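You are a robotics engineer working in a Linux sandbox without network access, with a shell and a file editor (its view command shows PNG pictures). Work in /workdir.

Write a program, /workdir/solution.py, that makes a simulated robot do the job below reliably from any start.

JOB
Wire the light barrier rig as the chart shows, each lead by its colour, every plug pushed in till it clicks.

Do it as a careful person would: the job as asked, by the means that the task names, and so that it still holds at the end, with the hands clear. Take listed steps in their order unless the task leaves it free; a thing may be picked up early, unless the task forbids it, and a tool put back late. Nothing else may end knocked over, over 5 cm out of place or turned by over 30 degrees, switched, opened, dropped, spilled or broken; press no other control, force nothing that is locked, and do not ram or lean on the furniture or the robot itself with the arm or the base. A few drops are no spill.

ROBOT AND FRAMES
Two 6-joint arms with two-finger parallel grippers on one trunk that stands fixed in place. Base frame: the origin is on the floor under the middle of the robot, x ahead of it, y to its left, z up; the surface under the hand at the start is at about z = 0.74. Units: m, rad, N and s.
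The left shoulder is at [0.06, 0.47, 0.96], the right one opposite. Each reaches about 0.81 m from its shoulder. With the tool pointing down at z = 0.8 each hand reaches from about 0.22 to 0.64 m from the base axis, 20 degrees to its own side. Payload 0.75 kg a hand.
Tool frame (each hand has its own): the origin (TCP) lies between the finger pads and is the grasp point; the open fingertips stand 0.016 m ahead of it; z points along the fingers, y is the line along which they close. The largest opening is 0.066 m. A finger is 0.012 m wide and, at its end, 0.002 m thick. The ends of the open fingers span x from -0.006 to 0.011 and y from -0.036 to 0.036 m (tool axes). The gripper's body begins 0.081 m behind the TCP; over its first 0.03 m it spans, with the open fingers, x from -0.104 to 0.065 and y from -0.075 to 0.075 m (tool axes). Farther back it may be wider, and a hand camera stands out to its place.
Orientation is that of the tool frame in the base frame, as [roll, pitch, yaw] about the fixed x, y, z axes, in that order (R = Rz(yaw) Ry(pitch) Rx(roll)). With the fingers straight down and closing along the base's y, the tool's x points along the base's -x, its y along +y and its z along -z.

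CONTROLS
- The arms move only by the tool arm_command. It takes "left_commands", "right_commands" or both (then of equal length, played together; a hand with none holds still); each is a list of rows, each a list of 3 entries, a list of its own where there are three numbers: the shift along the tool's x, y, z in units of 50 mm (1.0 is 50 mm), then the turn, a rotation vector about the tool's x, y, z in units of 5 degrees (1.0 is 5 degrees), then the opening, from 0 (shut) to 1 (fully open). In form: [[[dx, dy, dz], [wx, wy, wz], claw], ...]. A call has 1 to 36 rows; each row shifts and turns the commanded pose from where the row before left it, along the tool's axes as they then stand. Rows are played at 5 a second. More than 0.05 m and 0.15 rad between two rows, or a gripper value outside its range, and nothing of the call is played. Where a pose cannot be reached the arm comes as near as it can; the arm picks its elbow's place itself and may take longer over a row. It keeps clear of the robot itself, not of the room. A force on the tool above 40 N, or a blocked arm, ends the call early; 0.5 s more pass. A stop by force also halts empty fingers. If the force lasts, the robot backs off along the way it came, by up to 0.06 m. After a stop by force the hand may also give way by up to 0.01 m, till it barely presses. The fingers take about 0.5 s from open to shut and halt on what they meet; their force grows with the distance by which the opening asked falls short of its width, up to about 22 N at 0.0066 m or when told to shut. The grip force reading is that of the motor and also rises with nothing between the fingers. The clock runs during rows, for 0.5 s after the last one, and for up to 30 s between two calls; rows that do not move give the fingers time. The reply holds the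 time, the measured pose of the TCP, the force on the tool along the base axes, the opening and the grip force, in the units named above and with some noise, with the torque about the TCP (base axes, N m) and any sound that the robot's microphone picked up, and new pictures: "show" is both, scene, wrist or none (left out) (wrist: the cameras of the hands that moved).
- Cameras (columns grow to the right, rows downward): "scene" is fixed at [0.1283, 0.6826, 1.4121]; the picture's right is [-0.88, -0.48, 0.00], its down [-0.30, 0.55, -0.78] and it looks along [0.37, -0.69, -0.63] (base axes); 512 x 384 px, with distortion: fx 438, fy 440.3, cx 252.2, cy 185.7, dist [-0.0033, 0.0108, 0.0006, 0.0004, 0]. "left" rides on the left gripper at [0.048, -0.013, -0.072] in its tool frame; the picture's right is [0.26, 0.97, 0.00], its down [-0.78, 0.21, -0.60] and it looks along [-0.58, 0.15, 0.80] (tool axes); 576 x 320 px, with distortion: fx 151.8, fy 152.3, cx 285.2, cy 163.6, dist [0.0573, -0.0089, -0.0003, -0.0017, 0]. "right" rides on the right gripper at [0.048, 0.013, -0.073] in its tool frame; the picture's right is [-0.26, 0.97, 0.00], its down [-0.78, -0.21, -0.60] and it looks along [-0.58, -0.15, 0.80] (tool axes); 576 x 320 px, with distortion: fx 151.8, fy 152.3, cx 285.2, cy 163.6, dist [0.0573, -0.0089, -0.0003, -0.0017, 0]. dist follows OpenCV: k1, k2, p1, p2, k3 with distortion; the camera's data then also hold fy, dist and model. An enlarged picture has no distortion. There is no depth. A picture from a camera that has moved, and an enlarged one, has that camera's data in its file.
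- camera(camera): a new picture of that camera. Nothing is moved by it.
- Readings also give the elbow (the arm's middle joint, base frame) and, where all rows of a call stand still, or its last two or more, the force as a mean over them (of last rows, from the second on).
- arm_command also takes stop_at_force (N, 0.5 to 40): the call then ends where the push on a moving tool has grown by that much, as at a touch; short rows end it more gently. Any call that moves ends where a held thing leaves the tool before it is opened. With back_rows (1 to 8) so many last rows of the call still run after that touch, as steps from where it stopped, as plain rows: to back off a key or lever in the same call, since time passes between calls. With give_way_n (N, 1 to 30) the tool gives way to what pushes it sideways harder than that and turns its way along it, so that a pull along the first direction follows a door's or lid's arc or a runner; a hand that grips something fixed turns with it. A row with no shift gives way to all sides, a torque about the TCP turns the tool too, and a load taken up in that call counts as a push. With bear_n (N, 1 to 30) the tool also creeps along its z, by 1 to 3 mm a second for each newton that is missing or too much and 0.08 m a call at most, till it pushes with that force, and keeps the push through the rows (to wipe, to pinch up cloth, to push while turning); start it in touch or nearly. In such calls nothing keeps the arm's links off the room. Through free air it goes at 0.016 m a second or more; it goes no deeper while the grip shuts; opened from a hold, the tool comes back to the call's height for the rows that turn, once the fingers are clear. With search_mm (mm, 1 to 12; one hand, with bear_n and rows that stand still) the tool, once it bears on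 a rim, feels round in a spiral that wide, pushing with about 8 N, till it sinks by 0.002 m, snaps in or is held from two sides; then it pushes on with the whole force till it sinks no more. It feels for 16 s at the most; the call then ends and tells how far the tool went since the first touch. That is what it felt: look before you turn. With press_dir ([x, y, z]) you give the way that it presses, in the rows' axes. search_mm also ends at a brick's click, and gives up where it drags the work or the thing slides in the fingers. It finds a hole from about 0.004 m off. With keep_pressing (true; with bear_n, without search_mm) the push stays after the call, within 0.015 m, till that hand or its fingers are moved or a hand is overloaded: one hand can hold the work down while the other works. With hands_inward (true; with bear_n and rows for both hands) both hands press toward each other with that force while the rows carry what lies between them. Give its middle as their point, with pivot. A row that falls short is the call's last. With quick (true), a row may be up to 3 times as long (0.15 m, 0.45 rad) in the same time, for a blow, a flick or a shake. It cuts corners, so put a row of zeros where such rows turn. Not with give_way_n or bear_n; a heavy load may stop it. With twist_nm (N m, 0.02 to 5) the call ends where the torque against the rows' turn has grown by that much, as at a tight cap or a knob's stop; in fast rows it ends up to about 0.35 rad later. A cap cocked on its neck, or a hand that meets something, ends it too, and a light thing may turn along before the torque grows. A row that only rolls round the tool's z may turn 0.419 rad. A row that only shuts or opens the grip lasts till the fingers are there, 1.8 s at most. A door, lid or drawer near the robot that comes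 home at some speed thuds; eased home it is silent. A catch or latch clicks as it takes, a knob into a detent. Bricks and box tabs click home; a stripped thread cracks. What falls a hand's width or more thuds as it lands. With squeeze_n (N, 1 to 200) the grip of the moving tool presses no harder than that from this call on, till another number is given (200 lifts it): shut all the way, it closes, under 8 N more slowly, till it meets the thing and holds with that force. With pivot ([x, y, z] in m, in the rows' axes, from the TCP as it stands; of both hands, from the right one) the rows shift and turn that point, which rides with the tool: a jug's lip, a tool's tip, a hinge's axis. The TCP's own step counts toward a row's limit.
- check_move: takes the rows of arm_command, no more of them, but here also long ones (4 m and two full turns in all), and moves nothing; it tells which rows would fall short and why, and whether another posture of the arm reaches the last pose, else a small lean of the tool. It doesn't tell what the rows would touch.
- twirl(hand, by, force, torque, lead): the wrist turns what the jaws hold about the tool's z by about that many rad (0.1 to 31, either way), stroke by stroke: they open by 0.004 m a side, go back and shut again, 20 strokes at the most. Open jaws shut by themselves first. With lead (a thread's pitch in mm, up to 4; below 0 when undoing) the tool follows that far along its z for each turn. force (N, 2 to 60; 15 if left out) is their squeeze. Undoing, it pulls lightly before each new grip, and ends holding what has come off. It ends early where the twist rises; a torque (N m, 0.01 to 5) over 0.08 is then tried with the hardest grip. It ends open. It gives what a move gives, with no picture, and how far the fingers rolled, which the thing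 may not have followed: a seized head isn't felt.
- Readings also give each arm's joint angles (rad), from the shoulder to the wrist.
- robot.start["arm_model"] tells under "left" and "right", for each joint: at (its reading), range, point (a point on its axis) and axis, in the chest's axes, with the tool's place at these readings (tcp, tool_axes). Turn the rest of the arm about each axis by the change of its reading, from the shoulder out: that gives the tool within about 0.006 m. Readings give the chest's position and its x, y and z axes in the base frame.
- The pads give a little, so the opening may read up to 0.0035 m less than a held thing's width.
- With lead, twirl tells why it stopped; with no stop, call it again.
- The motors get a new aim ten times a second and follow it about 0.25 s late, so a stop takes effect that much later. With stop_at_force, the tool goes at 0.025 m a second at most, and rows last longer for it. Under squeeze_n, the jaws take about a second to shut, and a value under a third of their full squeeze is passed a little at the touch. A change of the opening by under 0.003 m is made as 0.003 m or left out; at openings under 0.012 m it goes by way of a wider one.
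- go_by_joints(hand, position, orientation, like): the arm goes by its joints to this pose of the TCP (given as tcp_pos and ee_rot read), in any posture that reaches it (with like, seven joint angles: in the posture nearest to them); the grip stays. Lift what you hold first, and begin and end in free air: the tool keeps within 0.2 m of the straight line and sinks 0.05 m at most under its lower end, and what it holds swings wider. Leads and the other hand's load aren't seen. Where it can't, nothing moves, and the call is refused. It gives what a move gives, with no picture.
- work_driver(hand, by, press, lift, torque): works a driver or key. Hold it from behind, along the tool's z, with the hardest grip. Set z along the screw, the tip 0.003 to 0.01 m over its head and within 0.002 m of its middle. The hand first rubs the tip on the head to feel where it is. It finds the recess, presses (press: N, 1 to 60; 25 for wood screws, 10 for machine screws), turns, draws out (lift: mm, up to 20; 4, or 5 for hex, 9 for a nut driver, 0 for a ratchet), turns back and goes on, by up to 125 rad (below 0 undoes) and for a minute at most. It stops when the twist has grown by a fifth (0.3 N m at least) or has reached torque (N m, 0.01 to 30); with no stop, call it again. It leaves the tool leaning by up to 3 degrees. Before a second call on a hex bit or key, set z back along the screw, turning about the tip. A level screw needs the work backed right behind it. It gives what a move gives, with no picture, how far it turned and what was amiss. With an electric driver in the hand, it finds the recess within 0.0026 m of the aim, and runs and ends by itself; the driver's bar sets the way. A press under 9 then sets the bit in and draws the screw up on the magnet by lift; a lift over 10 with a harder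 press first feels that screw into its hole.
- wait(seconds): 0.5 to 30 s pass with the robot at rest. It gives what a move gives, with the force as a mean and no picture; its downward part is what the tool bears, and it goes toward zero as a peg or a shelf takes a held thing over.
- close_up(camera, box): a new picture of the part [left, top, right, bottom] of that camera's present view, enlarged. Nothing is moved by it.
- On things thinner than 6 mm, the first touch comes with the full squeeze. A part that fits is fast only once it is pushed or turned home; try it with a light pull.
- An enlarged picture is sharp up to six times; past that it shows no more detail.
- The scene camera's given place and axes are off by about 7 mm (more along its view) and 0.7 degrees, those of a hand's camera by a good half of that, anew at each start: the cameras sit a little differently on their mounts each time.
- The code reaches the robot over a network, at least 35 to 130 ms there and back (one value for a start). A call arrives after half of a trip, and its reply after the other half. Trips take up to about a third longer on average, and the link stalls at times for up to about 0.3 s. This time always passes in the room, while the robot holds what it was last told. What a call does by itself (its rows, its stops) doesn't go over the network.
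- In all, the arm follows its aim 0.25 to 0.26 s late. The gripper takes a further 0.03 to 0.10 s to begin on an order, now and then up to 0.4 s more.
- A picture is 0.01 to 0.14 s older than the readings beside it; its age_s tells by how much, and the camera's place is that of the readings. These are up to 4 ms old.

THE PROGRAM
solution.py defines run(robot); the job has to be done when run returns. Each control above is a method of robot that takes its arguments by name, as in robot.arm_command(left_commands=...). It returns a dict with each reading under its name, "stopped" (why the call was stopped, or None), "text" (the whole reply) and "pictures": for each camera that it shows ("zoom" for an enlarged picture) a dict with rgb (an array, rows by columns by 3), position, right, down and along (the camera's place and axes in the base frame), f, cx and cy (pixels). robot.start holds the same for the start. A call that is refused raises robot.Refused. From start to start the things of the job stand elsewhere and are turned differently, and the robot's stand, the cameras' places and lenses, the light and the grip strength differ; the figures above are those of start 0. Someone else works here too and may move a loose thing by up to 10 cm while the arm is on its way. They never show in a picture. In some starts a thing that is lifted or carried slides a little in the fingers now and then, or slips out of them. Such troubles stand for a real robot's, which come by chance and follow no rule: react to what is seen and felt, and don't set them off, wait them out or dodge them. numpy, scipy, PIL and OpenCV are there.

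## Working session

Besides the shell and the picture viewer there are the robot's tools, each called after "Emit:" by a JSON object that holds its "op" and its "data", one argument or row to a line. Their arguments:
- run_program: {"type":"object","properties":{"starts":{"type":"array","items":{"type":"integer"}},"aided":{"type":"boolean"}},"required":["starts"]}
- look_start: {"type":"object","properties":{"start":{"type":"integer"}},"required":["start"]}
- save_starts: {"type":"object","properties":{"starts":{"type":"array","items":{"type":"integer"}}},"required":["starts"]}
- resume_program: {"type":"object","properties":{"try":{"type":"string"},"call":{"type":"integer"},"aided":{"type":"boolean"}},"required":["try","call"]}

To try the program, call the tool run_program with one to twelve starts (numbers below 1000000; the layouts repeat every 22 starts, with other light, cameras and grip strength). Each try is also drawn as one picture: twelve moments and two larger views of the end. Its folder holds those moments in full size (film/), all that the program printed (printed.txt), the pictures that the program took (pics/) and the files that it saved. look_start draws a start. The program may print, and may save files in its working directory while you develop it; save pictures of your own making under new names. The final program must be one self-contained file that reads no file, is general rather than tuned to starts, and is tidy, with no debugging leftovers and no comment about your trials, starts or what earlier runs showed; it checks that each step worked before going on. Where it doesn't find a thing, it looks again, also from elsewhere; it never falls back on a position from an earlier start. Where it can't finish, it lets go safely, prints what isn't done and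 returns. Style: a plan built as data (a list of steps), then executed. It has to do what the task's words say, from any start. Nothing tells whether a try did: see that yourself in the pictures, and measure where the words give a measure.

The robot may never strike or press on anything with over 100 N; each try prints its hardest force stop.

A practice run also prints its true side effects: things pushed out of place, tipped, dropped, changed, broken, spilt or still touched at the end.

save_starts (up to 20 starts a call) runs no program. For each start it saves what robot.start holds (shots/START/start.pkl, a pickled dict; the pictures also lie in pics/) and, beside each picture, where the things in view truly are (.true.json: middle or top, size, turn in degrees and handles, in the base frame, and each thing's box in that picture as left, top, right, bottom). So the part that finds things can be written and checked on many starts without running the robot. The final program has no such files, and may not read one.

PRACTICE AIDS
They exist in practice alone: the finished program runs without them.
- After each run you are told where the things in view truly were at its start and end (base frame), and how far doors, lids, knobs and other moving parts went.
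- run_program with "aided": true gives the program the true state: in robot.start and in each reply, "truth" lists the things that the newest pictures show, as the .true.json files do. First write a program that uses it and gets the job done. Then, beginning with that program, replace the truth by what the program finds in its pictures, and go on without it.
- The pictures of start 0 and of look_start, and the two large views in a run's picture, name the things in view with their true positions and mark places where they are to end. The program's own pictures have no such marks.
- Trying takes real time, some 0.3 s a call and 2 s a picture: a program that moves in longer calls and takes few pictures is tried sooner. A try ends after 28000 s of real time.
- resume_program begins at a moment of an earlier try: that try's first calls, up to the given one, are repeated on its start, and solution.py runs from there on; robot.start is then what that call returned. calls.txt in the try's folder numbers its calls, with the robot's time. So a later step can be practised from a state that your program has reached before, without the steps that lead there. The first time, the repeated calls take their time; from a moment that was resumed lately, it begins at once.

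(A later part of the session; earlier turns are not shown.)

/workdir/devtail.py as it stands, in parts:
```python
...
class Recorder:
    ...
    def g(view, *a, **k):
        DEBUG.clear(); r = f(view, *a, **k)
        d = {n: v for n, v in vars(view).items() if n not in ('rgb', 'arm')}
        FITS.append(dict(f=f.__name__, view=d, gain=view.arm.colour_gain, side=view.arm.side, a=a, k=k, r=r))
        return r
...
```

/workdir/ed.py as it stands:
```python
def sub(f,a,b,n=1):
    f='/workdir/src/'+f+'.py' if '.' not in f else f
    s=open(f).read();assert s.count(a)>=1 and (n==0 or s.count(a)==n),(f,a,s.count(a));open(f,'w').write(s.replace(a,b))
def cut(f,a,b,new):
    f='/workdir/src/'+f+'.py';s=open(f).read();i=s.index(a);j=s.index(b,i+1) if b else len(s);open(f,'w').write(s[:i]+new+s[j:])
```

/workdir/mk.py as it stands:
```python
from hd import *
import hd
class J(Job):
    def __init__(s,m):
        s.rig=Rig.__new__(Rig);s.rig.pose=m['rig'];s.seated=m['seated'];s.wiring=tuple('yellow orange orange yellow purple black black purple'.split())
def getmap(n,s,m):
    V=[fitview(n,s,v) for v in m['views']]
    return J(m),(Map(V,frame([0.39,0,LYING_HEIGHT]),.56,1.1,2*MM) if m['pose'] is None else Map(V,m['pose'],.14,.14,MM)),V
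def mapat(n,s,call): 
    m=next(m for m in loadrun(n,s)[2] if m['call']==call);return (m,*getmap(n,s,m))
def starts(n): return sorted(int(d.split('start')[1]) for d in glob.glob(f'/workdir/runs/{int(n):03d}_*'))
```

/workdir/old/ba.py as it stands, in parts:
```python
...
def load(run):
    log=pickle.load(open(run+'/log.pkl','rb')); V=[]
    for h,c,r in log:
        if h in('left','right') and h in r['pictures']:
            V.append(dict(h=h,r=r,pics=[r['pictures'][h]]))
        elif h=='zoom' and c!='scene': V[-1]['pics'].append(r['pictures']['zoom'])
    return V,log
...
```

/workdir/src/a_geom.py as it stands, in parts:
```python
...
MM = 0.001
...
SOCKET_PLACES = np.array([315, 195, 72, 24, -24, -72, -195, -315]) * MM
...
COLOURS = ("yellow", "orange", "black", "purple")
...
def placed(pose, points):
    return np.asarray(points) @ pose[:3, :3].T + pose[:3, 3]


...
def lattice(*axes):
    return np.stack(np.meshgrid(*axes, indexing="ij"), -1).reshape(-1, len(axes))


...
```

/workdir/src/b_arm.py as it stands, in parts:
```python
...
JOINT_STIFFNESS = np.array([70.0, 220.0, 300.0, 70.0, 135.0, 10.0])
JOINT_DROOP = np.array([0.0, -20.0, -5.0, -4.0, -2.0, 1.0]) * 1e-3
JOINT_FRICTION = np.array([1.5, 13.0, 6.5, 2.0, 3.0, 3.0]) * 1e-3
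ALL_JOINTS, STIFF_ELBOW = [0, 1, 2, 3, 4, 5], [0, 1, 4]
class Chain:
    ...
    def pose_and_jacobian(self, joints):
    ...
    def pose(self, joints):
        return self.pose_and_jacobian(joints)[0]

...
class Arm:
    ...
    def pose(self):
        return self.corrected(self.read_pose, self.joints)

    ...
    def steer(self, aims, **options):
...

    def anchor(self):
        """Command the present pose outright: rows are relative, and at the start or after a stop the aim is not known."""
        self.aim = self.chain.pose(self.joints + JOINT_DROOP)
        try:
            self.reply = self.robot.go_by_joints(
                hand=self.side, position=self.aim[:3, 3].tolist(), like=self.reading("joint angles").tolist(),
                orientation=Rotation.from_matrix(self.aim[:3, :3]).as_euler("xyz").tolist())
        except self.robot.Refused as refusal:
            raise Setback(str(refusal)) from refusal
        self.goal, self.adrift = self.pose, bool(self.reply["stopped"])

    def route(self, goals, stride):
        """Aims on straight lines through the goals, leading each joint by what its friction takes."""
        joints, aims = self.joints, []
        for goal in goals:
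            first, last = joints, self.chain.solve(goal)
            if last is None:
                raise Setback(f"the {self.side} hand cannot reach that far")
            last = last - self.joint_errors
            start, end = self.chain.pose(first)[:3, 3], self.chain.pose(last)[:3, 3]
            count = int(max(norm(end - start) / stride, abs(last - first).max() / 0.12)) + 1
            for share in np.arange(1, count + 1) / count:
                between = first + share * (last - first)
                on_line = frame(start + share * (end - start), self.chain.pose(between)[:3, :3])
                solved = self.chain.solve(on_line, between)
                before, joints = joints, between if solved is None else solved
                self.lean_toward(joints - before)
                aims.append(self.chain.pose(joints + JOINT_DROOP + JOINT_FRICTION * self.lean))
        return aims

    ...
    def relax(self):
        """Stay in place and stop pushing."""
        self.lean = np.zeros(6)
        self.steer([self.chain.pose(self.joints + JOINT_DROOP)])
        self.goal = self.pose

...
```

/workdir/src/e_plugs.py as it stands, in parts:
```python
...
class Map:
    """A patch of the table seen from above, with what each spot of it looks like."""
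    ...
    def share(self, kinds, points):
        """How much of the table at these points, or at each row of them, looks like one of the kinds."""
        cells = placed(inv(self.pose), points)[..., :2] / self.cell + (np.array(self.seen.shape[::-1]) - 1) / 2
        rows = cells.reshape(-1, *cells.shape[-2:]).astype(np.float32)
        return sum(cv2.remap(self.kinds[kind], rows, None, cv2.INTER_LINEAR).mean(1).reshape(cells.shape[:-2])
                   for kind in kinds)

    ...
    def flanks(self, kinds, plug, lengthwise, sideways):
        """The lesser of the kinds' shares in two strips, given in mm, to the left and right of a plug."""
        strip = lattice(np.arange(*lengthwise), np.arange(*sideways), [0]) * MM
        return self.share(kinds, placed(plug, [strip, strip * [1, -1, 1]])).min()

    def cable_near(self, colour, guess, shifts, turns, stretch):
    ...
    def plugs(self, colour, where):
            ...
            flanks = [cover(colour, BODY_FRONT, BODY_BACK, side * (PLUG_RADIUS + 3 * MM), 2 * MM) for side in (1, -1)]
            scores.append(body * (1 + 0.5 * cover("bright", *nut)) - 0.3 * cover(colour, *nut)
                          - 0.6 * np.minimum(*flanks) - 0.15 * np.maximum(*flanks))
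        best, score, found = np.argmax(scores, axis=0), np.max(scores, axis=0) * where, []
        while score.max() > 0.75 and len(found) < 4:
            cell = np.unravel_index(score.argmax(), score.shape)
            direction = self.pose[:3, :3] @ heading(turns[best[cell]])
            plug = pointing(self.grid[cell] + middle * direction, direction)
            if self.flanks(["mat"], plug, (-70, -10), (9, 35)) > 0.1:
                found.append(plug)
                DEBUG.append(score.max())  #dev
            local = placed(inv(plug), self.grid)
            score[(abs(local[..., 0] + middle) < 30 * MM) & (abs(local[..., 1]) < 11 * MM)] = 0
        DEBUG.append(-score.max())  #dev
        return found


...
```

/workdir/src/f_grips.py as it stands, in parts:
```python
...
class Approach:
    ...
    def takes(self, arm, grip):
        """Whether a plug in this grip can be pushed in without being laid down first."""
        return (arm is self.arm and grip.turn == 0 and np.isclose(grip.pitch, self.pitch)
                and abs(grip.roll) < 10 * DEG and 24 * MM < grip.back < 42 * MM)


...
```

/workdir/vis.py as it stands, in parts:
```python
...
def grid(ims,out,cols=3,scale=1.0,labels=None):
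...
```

View /workdir/v/a.png

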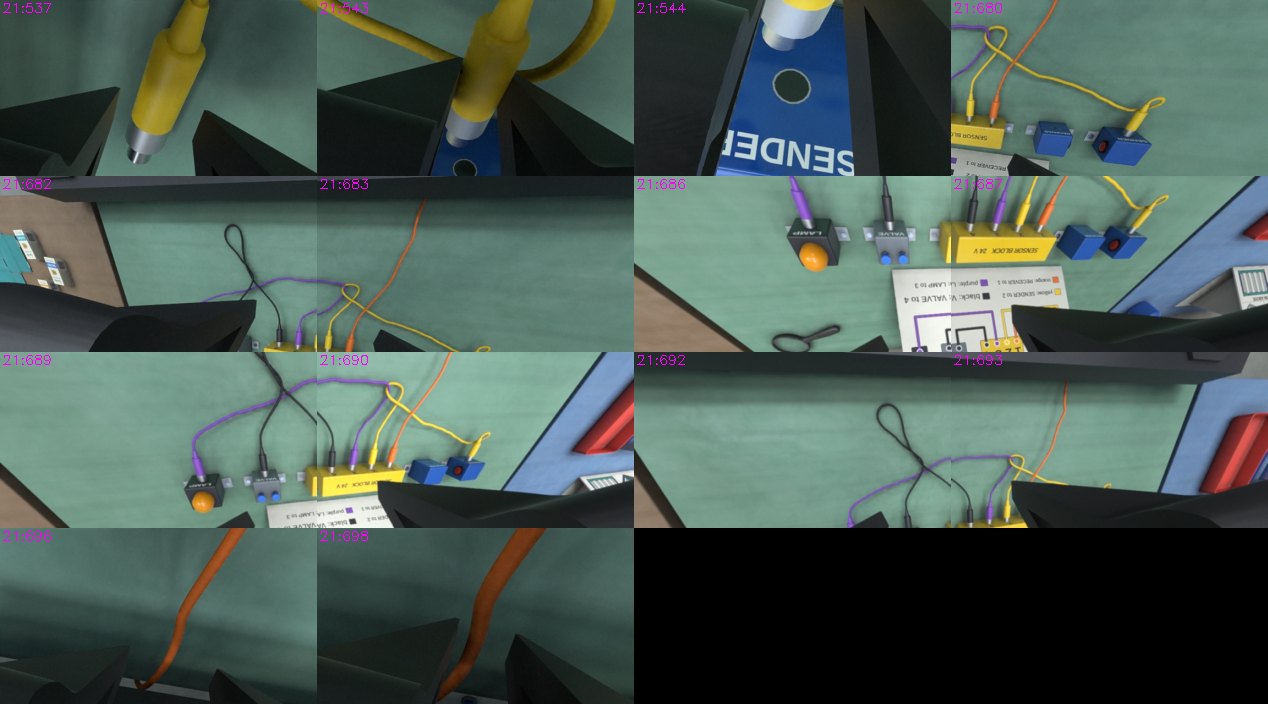

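```bash
cd /workdir && cat > t11.py <<'EOF'
import glob,re
for f in sorted(glob.glob('runs/02[2-9]_*/out.txt')):
    o=''
    for l in open(f):
        w=l.split()
        if not w: continue
        if w[0]=='grip': g=[float(x) for x in re.findall(r'\[(.*?)\]',l)[0].split()]+[float(w[-1])]
        if w[0]=='down': z=re.findall(r'\[(.*?)\]',l)[-1].split()[-1]
        if w[0]=='opening' and (not 0<g[0]<65 or not 12<float(w[1])<15.5): o+=' | b%d p%d r%d c%.2f z%s op %s F %s'%(g[0],g[1],g[2],g[4],z,w[1],w[2])
    if o: print(f.split('/')[1],o)
EOF
python t11.py; python - <<'EOF'
import pickle,numpy as np
R=pickle.load(open('/workdir/picks.pkl','rb'))
bad=lambda r:any(k in r['ev'] for k in('40N','BLK','pop','sit'))
for lo,hi in((0,.03),(.03,.08),(.08,.13),(.13,.18),(.18,.25),(.25,1)):
    a=[r for r in R if lo<=r['g'][4]<hi];print(lo,hi,len(a),sum(map(bad,a)))
EOF
```

```text
022_start0  | b72 p20 r0 c0.06 z0.3 op 4.9 F 22.2 | b72 p20 r0 c0.05 z0.7 op 5.5 F 22.3
022_start14  | b84 p20 r0 c0.03 z-0.2 op 2.6 F 32.6
022_start19  | b72 p0 r17 c0.00 z0. op 2.9 F 21.9 | b72 p20 r0 c0.12 z0.8 op 5.3 F 22.4 | b16 p20 r-35 c0.12 z0.2 op 0.0 F 17.4
022_start20  | b72 p20 r0 c0.13 z-0.4 op 4.7 F 25.6 | b72 p20 r0 c0.20 z-1.4 op 4.9 F 25.5 | b72 p20 r0 c0.01 z3.2 op 5.9 F 26.2 | b72 p20 r0 c0.09 z-0. op 3.5 F 25.9 | b40 p20 r0 c0.07 z0.6 op 3.2 F 26.1
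022_start3  | b72 p20 r0 c0.00 z0.3 op 4.4 F 30.6
022_start5  | b84 p20 r0 c0.13 z-1.2 op 2.3 F 32.0
022_start6  | b72 p20 r0 c0.18 z0.3 op 4.8 F 24.8 | b31 p20 r0 c0.30 z1. op 16.8 F 25.0 | b72 p20 r0 c0.52 z0.2 op 4.8 F 24.6
022_start7  | b31 p20 r0 c0.14 z8.1 op 0.0 F 19.5 | b72 p20 r0 c0.00 z-0.3 op 4.8 F 25.4
022_start8  | b84 p20 r0 c0.01 z2.3 op 2.7 F 28.7
023_start0  | b72 p20 r0 c0.01 z0.4 op 4.7 F 21.7
023_start19  | b84 p20 r8 c0.24 z0.1 op 5.5 F 22.0
023_start21  | b31 p20 r-8 c0.50 z5.1 op 17.0 F 33.0 | b34 p20 r0 c0.00 z1.5 op 15.7 F 33.0
024_start0  | b28 p20 r0 c0.18 z-0.2 op 16.8 F 22.1 | b0 p20 r0 c0.00 z-0.4 op 2.8 F 22.0
024_start1  | b0 p20 r0 c0.00 z-0.7 op 2.4 F 33.0
024_start10  | b0 p0 r8 c0.00 z-0.5 op 1.6 F 30.1 | b0 p20 r0 c0.21 z3. op 3.0 F 29.9
024_start14  | b72 p20 r8 c0.01 z0.2 op 3.0 F 32.7 | b0 p20 r0 c0.00 z1.1 op 1.9 F 33.2
024_start19  | b72 p20 r0 c0.02 z0.2 op 4.8 F 22.0 | b72 p20 r35 c0.04 z-0.4 op 3.4 F 22.4
024_start20  | b0 p20 r-26 c0.00 z-0.3 op 3.5 F 26.1 | b0 p20 r0 c0.00 z0.9 op 0.0 F 24.5 | b84 p20 r0 c0.25 z4.7 op 3.6 F 26.3
024_start21  | b72 p20 r0 c0.10 z-0.5 op 2.7 F 33.4 | b0 p20 r8 c0.00 z-0.2 op 3.4 F 33.2
024_start3  | b78 p20 r0 c0.00 z-0.5 op 3.1 F 30.3 | b78 p20 r17 c0.00 z0.3 op 3.1 F 29.6 | b31 p20 r0 c0.16 z0.8 op 15.6 F 29.4 | b0 p20 r0 c0.00 z0.2 op 2.0 F 30.3 | b72 p20 r0 c0.00 z0.2 op 4.8 F 29.9 | b0 p20 r0 c0.00 z-0.7 op 3.4 F 29.7 | b0 p20 r0 c0.00 z-0.1 op 3.1 F 30.1
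024_start5  | b25 p20 r0 c0.14 z8.7 op 4.2 F 12.3
024_start8  | b0 p20 r0 c0.00 z0.2 op 3.0 F 28.8 | b72 p20 r-8 c0.28 z4.5 op 6.1 F 29.1
025_start0  | b0 p0 r0 c0.00 z0.7 op 3.8 F 21.9 | b0 p0 r0 c0.00 z0.7 op 3.6 F 22.3 | b0 p0 r0 c0.00 z-0.2 op 3.4 F 22.1
025_start10  | b0 p0 r-26 c0.19 z0.1 op 0.0 F 23.3 | b0 p-15 r0 c0.00 z0.3 op 2.9 F 30.2 | b0 p0 r0 c0.00 z-0.1 op 2.7 F 30.4
025_start14  | b0 p0 r0 c0.00 z0.9 op 3.5 F 32.6 | b0 p0 r-8 c0.00 z-0.1 op 3.4 F 33.6
025_start19  | b0 p0 r-8 c0.00 z0. op 3.6 F 22.3 | b0 p0 r-8 c0.00 z0.2 op 3.8 F 21.8 | b0 p-15 r0 c0.00 z-0.1 op 3.6 F 21.9
025_start3  | b0 p0 r-8 c0.00 z0.4 op 3.7 F 29.9 | b0 p0 r0 c0.00 z0.2 op 3.1 F 30.1 | b0 p0 r0 c0.00 z-0.6 op 3.1 F 29.6
025_start5  | b0 p0 r-8 c0.01 z0.1 op 3.4 F 32.8 | b0 p0 r0 c0.00 z-0.3 op 3.6 F 32.3
025_start7  | b0 p0 r0 c0.00 z-0.4 op 2.9 F 24.8 | b0 p0 r0 c0.00 z-0.8 op 3.1 F 25.2
025_start8  | b0 p0 r0 c0.00 z0.2 op 3.0 F 28.8 | b0 p0 r0 c0.00 z-0.6 op 3.0 F 29.3 | b0 p0 r0 c0.00 z0.7 op 3.8 F 28.9
026_start1  | b0 p20 r0 c0.03 z0.4 op 1.4 F 32.5 | b78 p20 r0 c0.00 z0.3 op 2.4 F 33.1 | b0 p20 r0 c0.00 z0.2 op 8.2 F 33.0 | b0 p20 r0 c0.00 z0.5 op 8.7 F 32.1 | b0 p20 r0 c0.00 z0.3 op 2.7 F 33.1 | b0 p0 r-8 c0.04 z1. op 0.0 F 28.1 | b72 p30 r-17 c0.12 z2.2 op 2.6 F 33.1
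026_start10  | b78 p0 r17 c0.14 z5.7 op 0.0 F 23.2 | b0 p20 r0 c0.00 z0.1 op 3.1 F 30.2 | b0 p20 r0 c0.01 z-0.3 op 3.4 F 29.8
026_start13  | b72 p20 r0 c0.04 z0. op 4.7 F 31.2
026_start14  | b72 p20 r0 c0.00 z0.7 op 2.4 F 33.0 | b0 p20 r0 c0.00 z0.9 op 2.6 F 32.8
026_start21  | b40 p20 r0 c0.16 z2.6 op 2.6 F 32.9 | b0 p20 r-8 c0.00 z0.6 op 1.8 F 33.2 | b0 p20 r0 c0.00 z0.1 op 0.0 F 31.9 | b0 p20 r0 c0.00 z0.2 op 0.0 F 29.1 | b0 p20 r0 c0.00 z0.1 op 0.0 F 29.5 | b0 p20 r0 c0.00 z0.6 op 0.0 F 29.4 | b0 p20 r0 c0.00 z-0. op 0.0 F 28.9 | b0 p20 r0 c0.00 z0.1 op 0.0 F 28.3 | b0 p20 r0 c0.00 z-0. op 0.0 F 27.9 | b0 p20 r0 c0.00 z0.5 op 0.0 F 27.0
026_start3  | b84 p20 r-8 c0.03 z-0.5 op 3.7 F 30.0 | b0 p20 r0 c0.00 z-0.2 op 2.7 F 30.2
026_start4  | b0 p20 r0 c0.00 z0.8 op 2.1 F 29.4 | b0 p20 r8 c0.00 z0.6 op 0.9 F 28.8 | b0 p20 r0 c0.00 z0.2 op 0.6 F 29.0 | b0 p20 r0 c0.00 z0.1 op 0.9 F 29.2 | b0 p20 r0 c0.00 z0.2 op 1.1 F 29.3 | b0 p20 r0 c0.00 z1.1 op 0.6 F 28.7 | b0 p20 r0 c0.00 z-0. op 0.3 F 28.7 | b0 p20 r8 c0.15 z0.6 op 2.1 F 29.0 | b0 p30 r-8 c0.00 z-0.9 op 0.6 F 29.3 | b0 p20 r0 c0.00 z0.1 op 0.6 F 29.5 | b0 p0 r-8 c0.00 z0.2 op 0.0 F 25.5
026_start5  | b0 p20 r0 c0.00 z0.1 op 3.2 F 32.4 | b16 p20 r0 c0.04 z0.7 op 16.3 F 31.8 | b78 p20 r0 c0.00 z0.9 op 2.3 F 32.6
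026_start7  | b72 p20 r0 c0.00 z-0. op 2.8 F 24.9 | b78 p20 r0 c0.01 z1.3 op 2.9 F 24.6
0 0.03 477 10
0.03 0.08 75 3
0.08 0.13 40 2
0.13 0.18 38 2
0.18 0.25 34 4
0.25 1 37 8
```

```bash
cd /workdir && ls runs/026_start10 | grep -v '^map' ; cat runs/026_start10/printed.txt | head; grep -l -i 'touch' runs/02*/*.txt | head; grep -h -B1 -A14 HANGS runs/02[2-6]*/out.txt | grep -E 'HANGS|JAM|snap|inspect' | tr '\n' ' ' | sed 's/\[[0-9]* t=[0-9]*\]//g; s/HANGS/\nHANGS/g' | cut -c1-120 | head -50
cat > t12.py <<'EOF'
import glob,re,sys,numpy as np
np.set_printoptions(precision=2,suppress=True)
for n in sys.argv[1:]:
    A={};res=[]
    for f in sorted(glob.glob(f'runs/{int(n):03d}_*/out.txt')):
        for l in open(f):
            w=l.split()
            if w[:1]==['at']: v=[float(x) for x in re.findall(r'\[(.*?)\]',l)[0].split()];A.setdefault(w[1],[]).append(v)
            if w[:1]==['MISS']: res.append((f.split('/')[1],A['-4.0'][-1],A['1.5'][-1]))
    for k,v in A.items(): v=np.array(v);print(n,k,len(v),v.mean(0),v.std(0),np.percentile(np.hypot(v[:,1],v[:,2]),[50,90,97]))
    for r in res: print(r)
EOF
python t12.py 24 26
```

```text
calls.txt
film
film.png
log.pkl
out.txt
pics
printed.txt
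solution.py
  inspect 6 [ 9.9 -0.1  0.2]  
HANGS 6 JAM   inspect 6 [11.2  0.1  0.2]    inspect 7 [10.7  0.2  0.3]    inspect 2 [11.1 -1.   1.3]  
HANGS 2 JAM   inspect 2 [12.2 -0.8  1.4]    inspect 3 [12.8 -1.2  1.2]    inspect 5 [10.9 -0.6 -0.8]  
HANGS 5   inspect 5 [12.6 -0.9 -0.6]    inspect 6 [ 9.6 -0.7  0.8]    inspect 7 [ 9.8 -0.8 -0.5]    inspect 6 [10.6 -0.3
HANGS 6 JAM   inspect 6 [12.1 -0.8 -1.2]    inspect 7 [10.9 -0.3 -1.1]    inspect 1 [ 8.7 -0.5 -0.1]  
HANGS 1 JAM   inspect 1 [10.8 -0.3 -0.1]    inspect 2 [10.1 -0.4  0.1]  
HANGS 2 JAM   inspect 6 [ 6.6 -0.3 -0.3]  
HANGS 6 JAM   inspect 6 [ 7.7 -0.6 -0.6]    inspect 6 [ 7.9 -0.5 -0.7]  
HANGS 6    !! 178 None snap    inspect 6 [12.1 -0.6 -0.8]    inspect 2 [10.6 -0.9 -0.3]  
HANGS 2   inspect 2 [12.1 -0.6 -0.3]    inspect 3 None    inspect 5 [12.5 -0.1 -1.2]  
HANGS 5   inspect 5 [13.5 -0.4 -1.6]    inspect 6 [10.8 -0.5 -0.9]  
HANGS 6 JAM   inspect 6 [13.  -0.9 -1.4]    inspect 7 None    inspect 6 [ 8.5 -0.5  0.1]  
HANGS 6 JAM   inspect 6 [10.2 -0.7 -0.2]    inspect 7 [ 9.3 -1.1 -0.5]    inspect 0 [10.  -0.2 -1.1]  
HANGS 0 JAM   inspect 0 [12.7 -0.2 -1.4]    inspect 1 [12.2 -0.3 -0.8]    inspect 2 [12.2 -0.3 -0.6]    inspect 3 None  
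HANGS 6 JAM   inspect 6 [12.2 -0.6 -0.6]    inspect 7 [10.9  0.1  0.2]    inspect 7 [ 5.6 -0.4 -0.1]  
HANGS 7 JAM   inspect 7 [ 8.2 -0.8 -0.5]    inspect 0 [12.  -1.6  1.2]  
HANGS 0 JAM   inspect 0 [13.4 -1.6  1.4]    inspect 1 [12.4 -1.1  1.2]    inspect 2 [11.6 -1.1  1.2]    inspect 3 [10.7 
HANGS 6 JAM   inspect 6 [ 9.9 -0.2  0.6]    inspect 7 [9.2 0.1 0.6]    inspect 0 [10.  -0.1  0.6]  
HANGS 0 JAM   inspect 0 [12.4 -0.3  0.6]    inspect 1 [12.4 -0.6  0.1]    inspect 2 None    inspect 5 [10.7  0.2 -1. ]  
HANGS 5 JAM   inspect 5 [12.8  0.2 -1.1]    inspect 6 [9.6 0.  0.7]    inspect 7 [ 6.9 -0.   0.8]  
HANGS 7 JAM   inspect 7 [9.8 0.  1.3]    inspect 7 [ 7.7 -0.5  0.5]  
HANGS 7 JAM   inspect 7 [10.6 -0.6  0. ]    inspect 4 [ 8.9 -0.5 -0.7]  
HANGS 4   inspect 4 [10.5 -0.6 -0.1]    inspect 5 [13.5 -1.4 -3. ]    inspect 6 [ 8.8 -1.1 -0.1]    inspect 7 [ 8.4 -1.8
HANGS 5 JAM   inspect 5 [13.1 -0.4 -0.9]    inspect 6 [ 8.4 -0.2 -0.1]  
HANGS 6 JAM   inspect 6 [10.2 -0.1  0.3]    inspect 7 [ 8.5 -0.   0.1]  
HANGS 7 JAM   inspect 7 [10.  -0.2  0.1]    inspect 4 [ 8.6 -0.2  0. ]  
HANGS 4 JAM   inspect 4 [10.3 -0.1  0.1]    inspect 5 [15.1 -1.7 -2.4]    inspect 6 [ 9.3 -0.9 -0.4]    inspect 7 [ 8.2 
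HANGS 3 JAM   inspect 3 None    inspect 3 [10.6  0.8 -0.4]    inspect 4 [11.1  0.2 -0.6]    inspect 5 [13.4 -0.1 -1.8]  
24 -15.0 109 [-15.47   0.01  -0.19] [1.43 1.11 1.24] [1.04 2.03 3.81]
24 -9.0 109 [-9.17 -0.12  0.05] [0.89 0.87 1.15] [0.92 1.78 3.2 ]
24 -4.0 109 [-4.31 -0.06  0.01] [0.53 0.89 0.77] [0.86 1.73 2.3 ]
24 1.5 109 [ 0.91 -0.07 -0.04] [0.8  0.75 0.48] [0.51 1.31 2.19]
('024_start19', [-4.7, 1.7, 0.5], [-3.2, 2.7, -0.1])
('024_start19', [-5.1, 1.6, 3.3], [-3.0, 3.0, 0.6])
('024_start19', [-4.7, 2.4, 2.0], [-2.6, 2.6, 1.1])
('024_start5', [-4.0, -0.9, -0.1], [0.3, 1.4, -1.7])
26 -15.0 84 [-15.52   0.02  -0.61] [0.7  1.07 1.78] [1.01 2.31 6.73]
26 -9.0 84 [-9.29 -0.05 -0.49] [0.74 0.8  1.1 ] [0.91 1.86 3.04]
26 -4.0 84 [-4.3   0.1  -0.09] [0.64 0.76 1.04] [0.72 1.68 2.47]
26 1.5 84 [ 0.89  0.15 -0.17] [0.4  0.72 1.  ] [0.67 1.53 2.99]
('026_start10', [-4.0, -0.2, -0.2], [0.6, 1.6, 0.9])
('026_start10', [-3.7, 1.9, 6.5], [0.6, 1.0, 3.0])
('026_start13', [-5.8, -0.4, -1.0], [-0.9, 2.3, -1.6])
('026_start21', [-4.3, 1.4, -0.6], [0.7, 1.9, -0.7])
('026_start21', [-4.7, -0.2, 0.6], [0.6, 3.1, 5.7])
('026_start21', [-4.2, -1.3, -3.2], [0.6, 1.6, 3.9])
```

```bash
cd /workdir && cat insp.py; python insp.py 24 | cut -c1-330 | head -30; python - <<'EOF'
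import pickle
L=pickle.load(open('/workdir/runs/024_start6/log.pkl','rb'))[0]
for nm,kw,r in L[::-1]:
    if r.get('truth'):
        for t in r['truth']: print(t)
        break
EOF
```

```text
from mk import *
n=int(sys.argv[1])
for s in starts(n):
    L,F,M=loadrun(n,s);H={}
    for c,(nm,kw,r) in enumerate(L):
        for t in r.get('truth') or []:
            if 'plug' in t['name'] and nm=='close_up':
                p=placed(inv(M[-1]['rig']),t['centre'])*1e3;k=abs(p[1]-SOCKET_PLACES*1e3).argmin()
                if abs(p[1]-SOCKET_PLACES[k]*1e3)<7 and abs(p[2])<4 and p[0]>-40:
                    h=H.setdefault(int(k),[]);x=round(t['centre'][0]*1e3)
                    if not h or h[-1][1]!=x: h.append((c,x))
    print(s,' '.join('%d:%s'%(k,'>'.join('%d'%x+('@%d'%c if i else '') for i,(c,x) in enumerate(H[k]))) for k in sorted(H)))
0 0:545 1:545 2:545 3:545 4:544 5:545 6:545 7:545
1 0:494 1:495 2:495 3:495 4:495 5:495 6:495 7:495>494@442
3 0:445 1:445 2:445 3:445 4:445 5:445 6:445 7:445
5 0:545>543@323>545@677 1:545 2:545 3:545>544@323>545@628 4:545>540@409>545@717 5:545 6:545 7:545>542@409>545@589
6 0:546>544@350>545@534 1:545 2:545 3:545>544@350 4:545 5:545>544@476 6:545 7:544
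7 0:545>544@327>543@393>545@583 1:545 2:545 3:545 4:545 5:545 6:544 7:544
8 4:545 5:545 6:545
10 0:495 1:495 2:495 3:495 4:495 5:495 6:494 7:495
14 0:445 1:445 2:445 3:445 4:445 5:445 6:445 7:446
19 0:445 1:445 2:445 3:445 4:446>445@298 5:445 6:446 7:446
20 0:494 1:495 2:495 3:495 4:495 5:496 6:495 7:495
21 0:445>442@345>445@609 1:445 2:445 3:445 4:445 5:445 6:445 7:445
{'name': 'yellow lead', 'centre': [0.434, 0.173, 0.757], 'corners': [[0.36, 0.198, 0.748], [0.442, 0.065, 0.758], [0.514, 0.032, 0.776], [0.515, 0.325, 0.775]], 'top_z': 0.776}
{'name': 'yellow plug', 'centre': [0.544, 0.033, 0.776], 'size': [0.015, 0.015, 0.065], 'yaw': 92.0, 'tilt': 90, 'foot_top_z': [0.767, 0.785]}
{'name': 'yellow plug', 'centre': [0.545, 0.325, 0.776], 'size': [0.015, 0.015, 0.065], 'yaw': -101.0, 'tilt': 90, 'foot_top_z': [0.768, 0.784]}
{'name': 'orange lead', 'centre': [0.457, 0.084, 0.765], 'corners': [[0.405, -0.005, 0.75], [0.424, -0.013, 0.76], [0.515, 0.205, 0.777], [0.494, 0.202, 0.776]], 'top_z': 0.786}
{'name': 'orange plug', 'centre': [0.545, 0.082, 0.776], 'size': [0.015, 0.015, 0.065], 'yaw': 86.0, 'tilt': 91, 'foot_top_z': [0.766, 0.786]}
{'name': 'orange plug', 'centre': [0.545, 0.205, 0.776], 'size': [0.015, 0.015, 0.065], 'yaw': -90.0, 'tilt': 90, 'foot_top_z': [0.766, 0.787]}
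{'name': 'black lead', 'centre': [0.404, -0.073, 0.758], 'corners': [[0.301, -0.032, 0.742], [0.515, -0.185, 0.776], [0.514, -0.062, 0.777], [0.356, -0.001, 0.749]], 'top_z': 0.778}
{'name': 'black plug', 'centre': [0.545, -0.185, 0.776], 'size': [0.015, 0.015, 0.065], 'yaw': -88.0, 'tilt': 90, 'foot_top_z': [0.767, 0.785]}
{'name': 'black plug', 'centre': [0.544, -0.062, 0.777], 'size': [0.015, 0.015, 0.065], 'yaw': -71.0, 'tilt': 89, 'foot_top_z': [0.768, 0.786]}
{'name': 'purple lead', 'centre': [0.409, -0.156, 0.752], 'corners': [[0.327, -0.133, 0.743], [0.328, -0.18, 0.742], [0.514, -0.305, 0.776], [0.514, -0.014, 0.775]], 'top_z': 0.776}
{'name': 'purple plug', 'centre': [0.545, -0.014, 0.775], 'size': [0.015, 0.015, 0.065], 'yaw': 88.0, 'tilt': 91, 'foot_top_z': [0.765, 0.786]}
{'name': 'purple plug', 'centre': [0.544, -0.305, 0.776], 'size': [0.015, 0.015, 0.065], 'yaw': 88.0, 'tilt': 90, 'foot_top_z': [0.767, 0.785]}
```

```bash
cd /workdir && cp -r src old/src_ctx6 && python - <<'EOF'
from ed import *
# sag model
sub('a_geom' if False else 'b_arm','JOINT_DROOP = np.array([0.0, -20.0, -5.0, -4.0, -2.0, 1.0]) * 1e-3\nJOINT_FRICTION = np.array([1.5, 13.0, 6.5, 2.0, 3.0, 3.0]) * 1e-3',
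 'JOINT_SAG = np.array([0.0, 40.0, 25.0, 50.0, 20.0, 0.0]) * 1e-3  # for each metre of the tool\'s lever\nJOINT_FRICTION = np.array([2.0, 13.0, 7.5, 3.0, 4.0, 3.0]) * 1e-3')
sub('b_arm','''    def anchor(self):
        """Command the present pose outright: rows are relative, and at the start or after a stop the aim is not known."""
        self.aim = self.chain.pose(self.joints + JOINT_DROOP)
''','''    def aim_for(self, joints):
        """The commanded pose under which the joints, sagging and held back by friction, come to these angles."""
        levers = self.chain.pose_and_jacobian(joints)[1][2]
        return self.chain.pose(joints + JOINT_SAG * levers + JOINT_FRICTION * self.lean)

    def anchor(self):
        """Command the present pose outright: rows are relative, and at the start or after a stop the aim is not known."""
        self.lean = np.zeros(6)
        self.aim = self.aim_for(self.joints)
''')
sub('b_arm','aims.append(self.chain.pose(joints + JOINT_DROOP + JOINT_FRICTION * self.lean))','aims.append(self.aim_for(joints))')
sub('b_arm','"""Aims on straight lines through the goals, leading each joint by what its friction takes."""','"""Aims that lead the tool on straight lines through the goals."""')
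sub('b_arm','self.steer([self.chain.pose(self.joints + JOINT_DROOP)])','self.steer([self.aim_for(self.joints)])')
# cover
sub('e_plugs','''        """The lesser of the kinds' shares in two strips, given in mm, to the left and right of a plug."""
        strip = lattice(np.arange(*lengthwise), np.arange(*sideways), [0]) * MM
        return self.share(kinds, placed(plug, [strip, strip * [1, -1, 1]])).min()
''','''        """The kinds' shares in two strips, given in mm, to the left and right of a plug."""
        strip = lattice(np.arange(*lengthwise), np.arange(*sideways), [0]) * MM
        return self.share(kinds, placed(plug, [strip, strip * [1, -1, 1]]))

    def crossings(self, colour, plug):
        """The places, measured back from its tip, at which another lead lies on top of the plug."""
        backs = np.arange(-6, 70)
        rows = placed(plug, lattice(-backs, [-2, 0, 2], [0]).reshape(-1, 3, 3) * MM)
        nearby = [other for other in COLOURS
                  if other != colour and self.flanks([other], plug, (-90, 20), (9, 17)).max() > 0.025]
        return backs[self.share(nearby, rows) > 0.5] * MM if nearby else np.empty(0)
''')
sub('e_plugs','if self.flanks(["mat"], plug, (-70, -10), (9, 35)) > 0.1:','if self.flanks(["mat"], plug, (-70, -10), (9, 35)).min() > 0.1:')
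EOF
cat > t10.py <<'EOF'
from mk import *
R=pickle.load(open('picks.pkl','rb'))
def M(d): m=Map.__new__(Map);vars(m).update(d);return m
bad=lambda r:any(k in r['ev'] for k in('40N','BLK','pop','sit'))
for r in R:
    r['p'],r['q']=(M(r[k]).crossings(r['colour'],r['plug']) for k in 'PS')
    x,y,_=placed(inv(r['rig']),placed(r['plug'],[-r['g'][0]*MM,0,0]))
    r['cor']=any(x>-.115 and abs(y-SOCKET_PLACES[k])<.018 for k in r['seated'])
fl=[r for r in R if len(r['p']) or len(r['q'])]
print(len(fl),sum(map(bad,fl)),'corridor',sum(r['cor'] for r in R),sum(r['cor'] and bad(r) for r in R))
rest=[r for r in R if not(len(r['p']) or len(r['q']) or r['cor'] or r['g'][4]>.18)]
print(len(rest),[(r['n'],r['s'],r['c'],r['ev']) for r in rest if bad(r)])
sel=[r for r in fl if not bad(r)][:63]
ims=[np.vstack([np.clip(r['P']['image'],0,255).astype(np.uint8)[12:-12],cv2.resize(np.clip(r['S']['image'],0,255).astype(np.uint8),(160,80))[12:-12]]) for r in sel]
f=lambda c:'%d'%(c.max()*1e3) if len(c) else '-'
vis.grid(ims,'v/a.png',9,0.95,['%s %s g%d %s'%(f(r['p']),f(r['q']),r['g'][0],r['ev']) for r in sel])
EOF
python t10.py
```

```text
136 23 corridor 32 9
525 [(20, 1, 327, 'BLK '), (24, 5, 482, 'pop '), (26, 3, 571, 'BLK pop '), (26, 13, 169, '40N '), (26, 13, 204, '40N '), (26, 13, 672, 'sit ')]
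```

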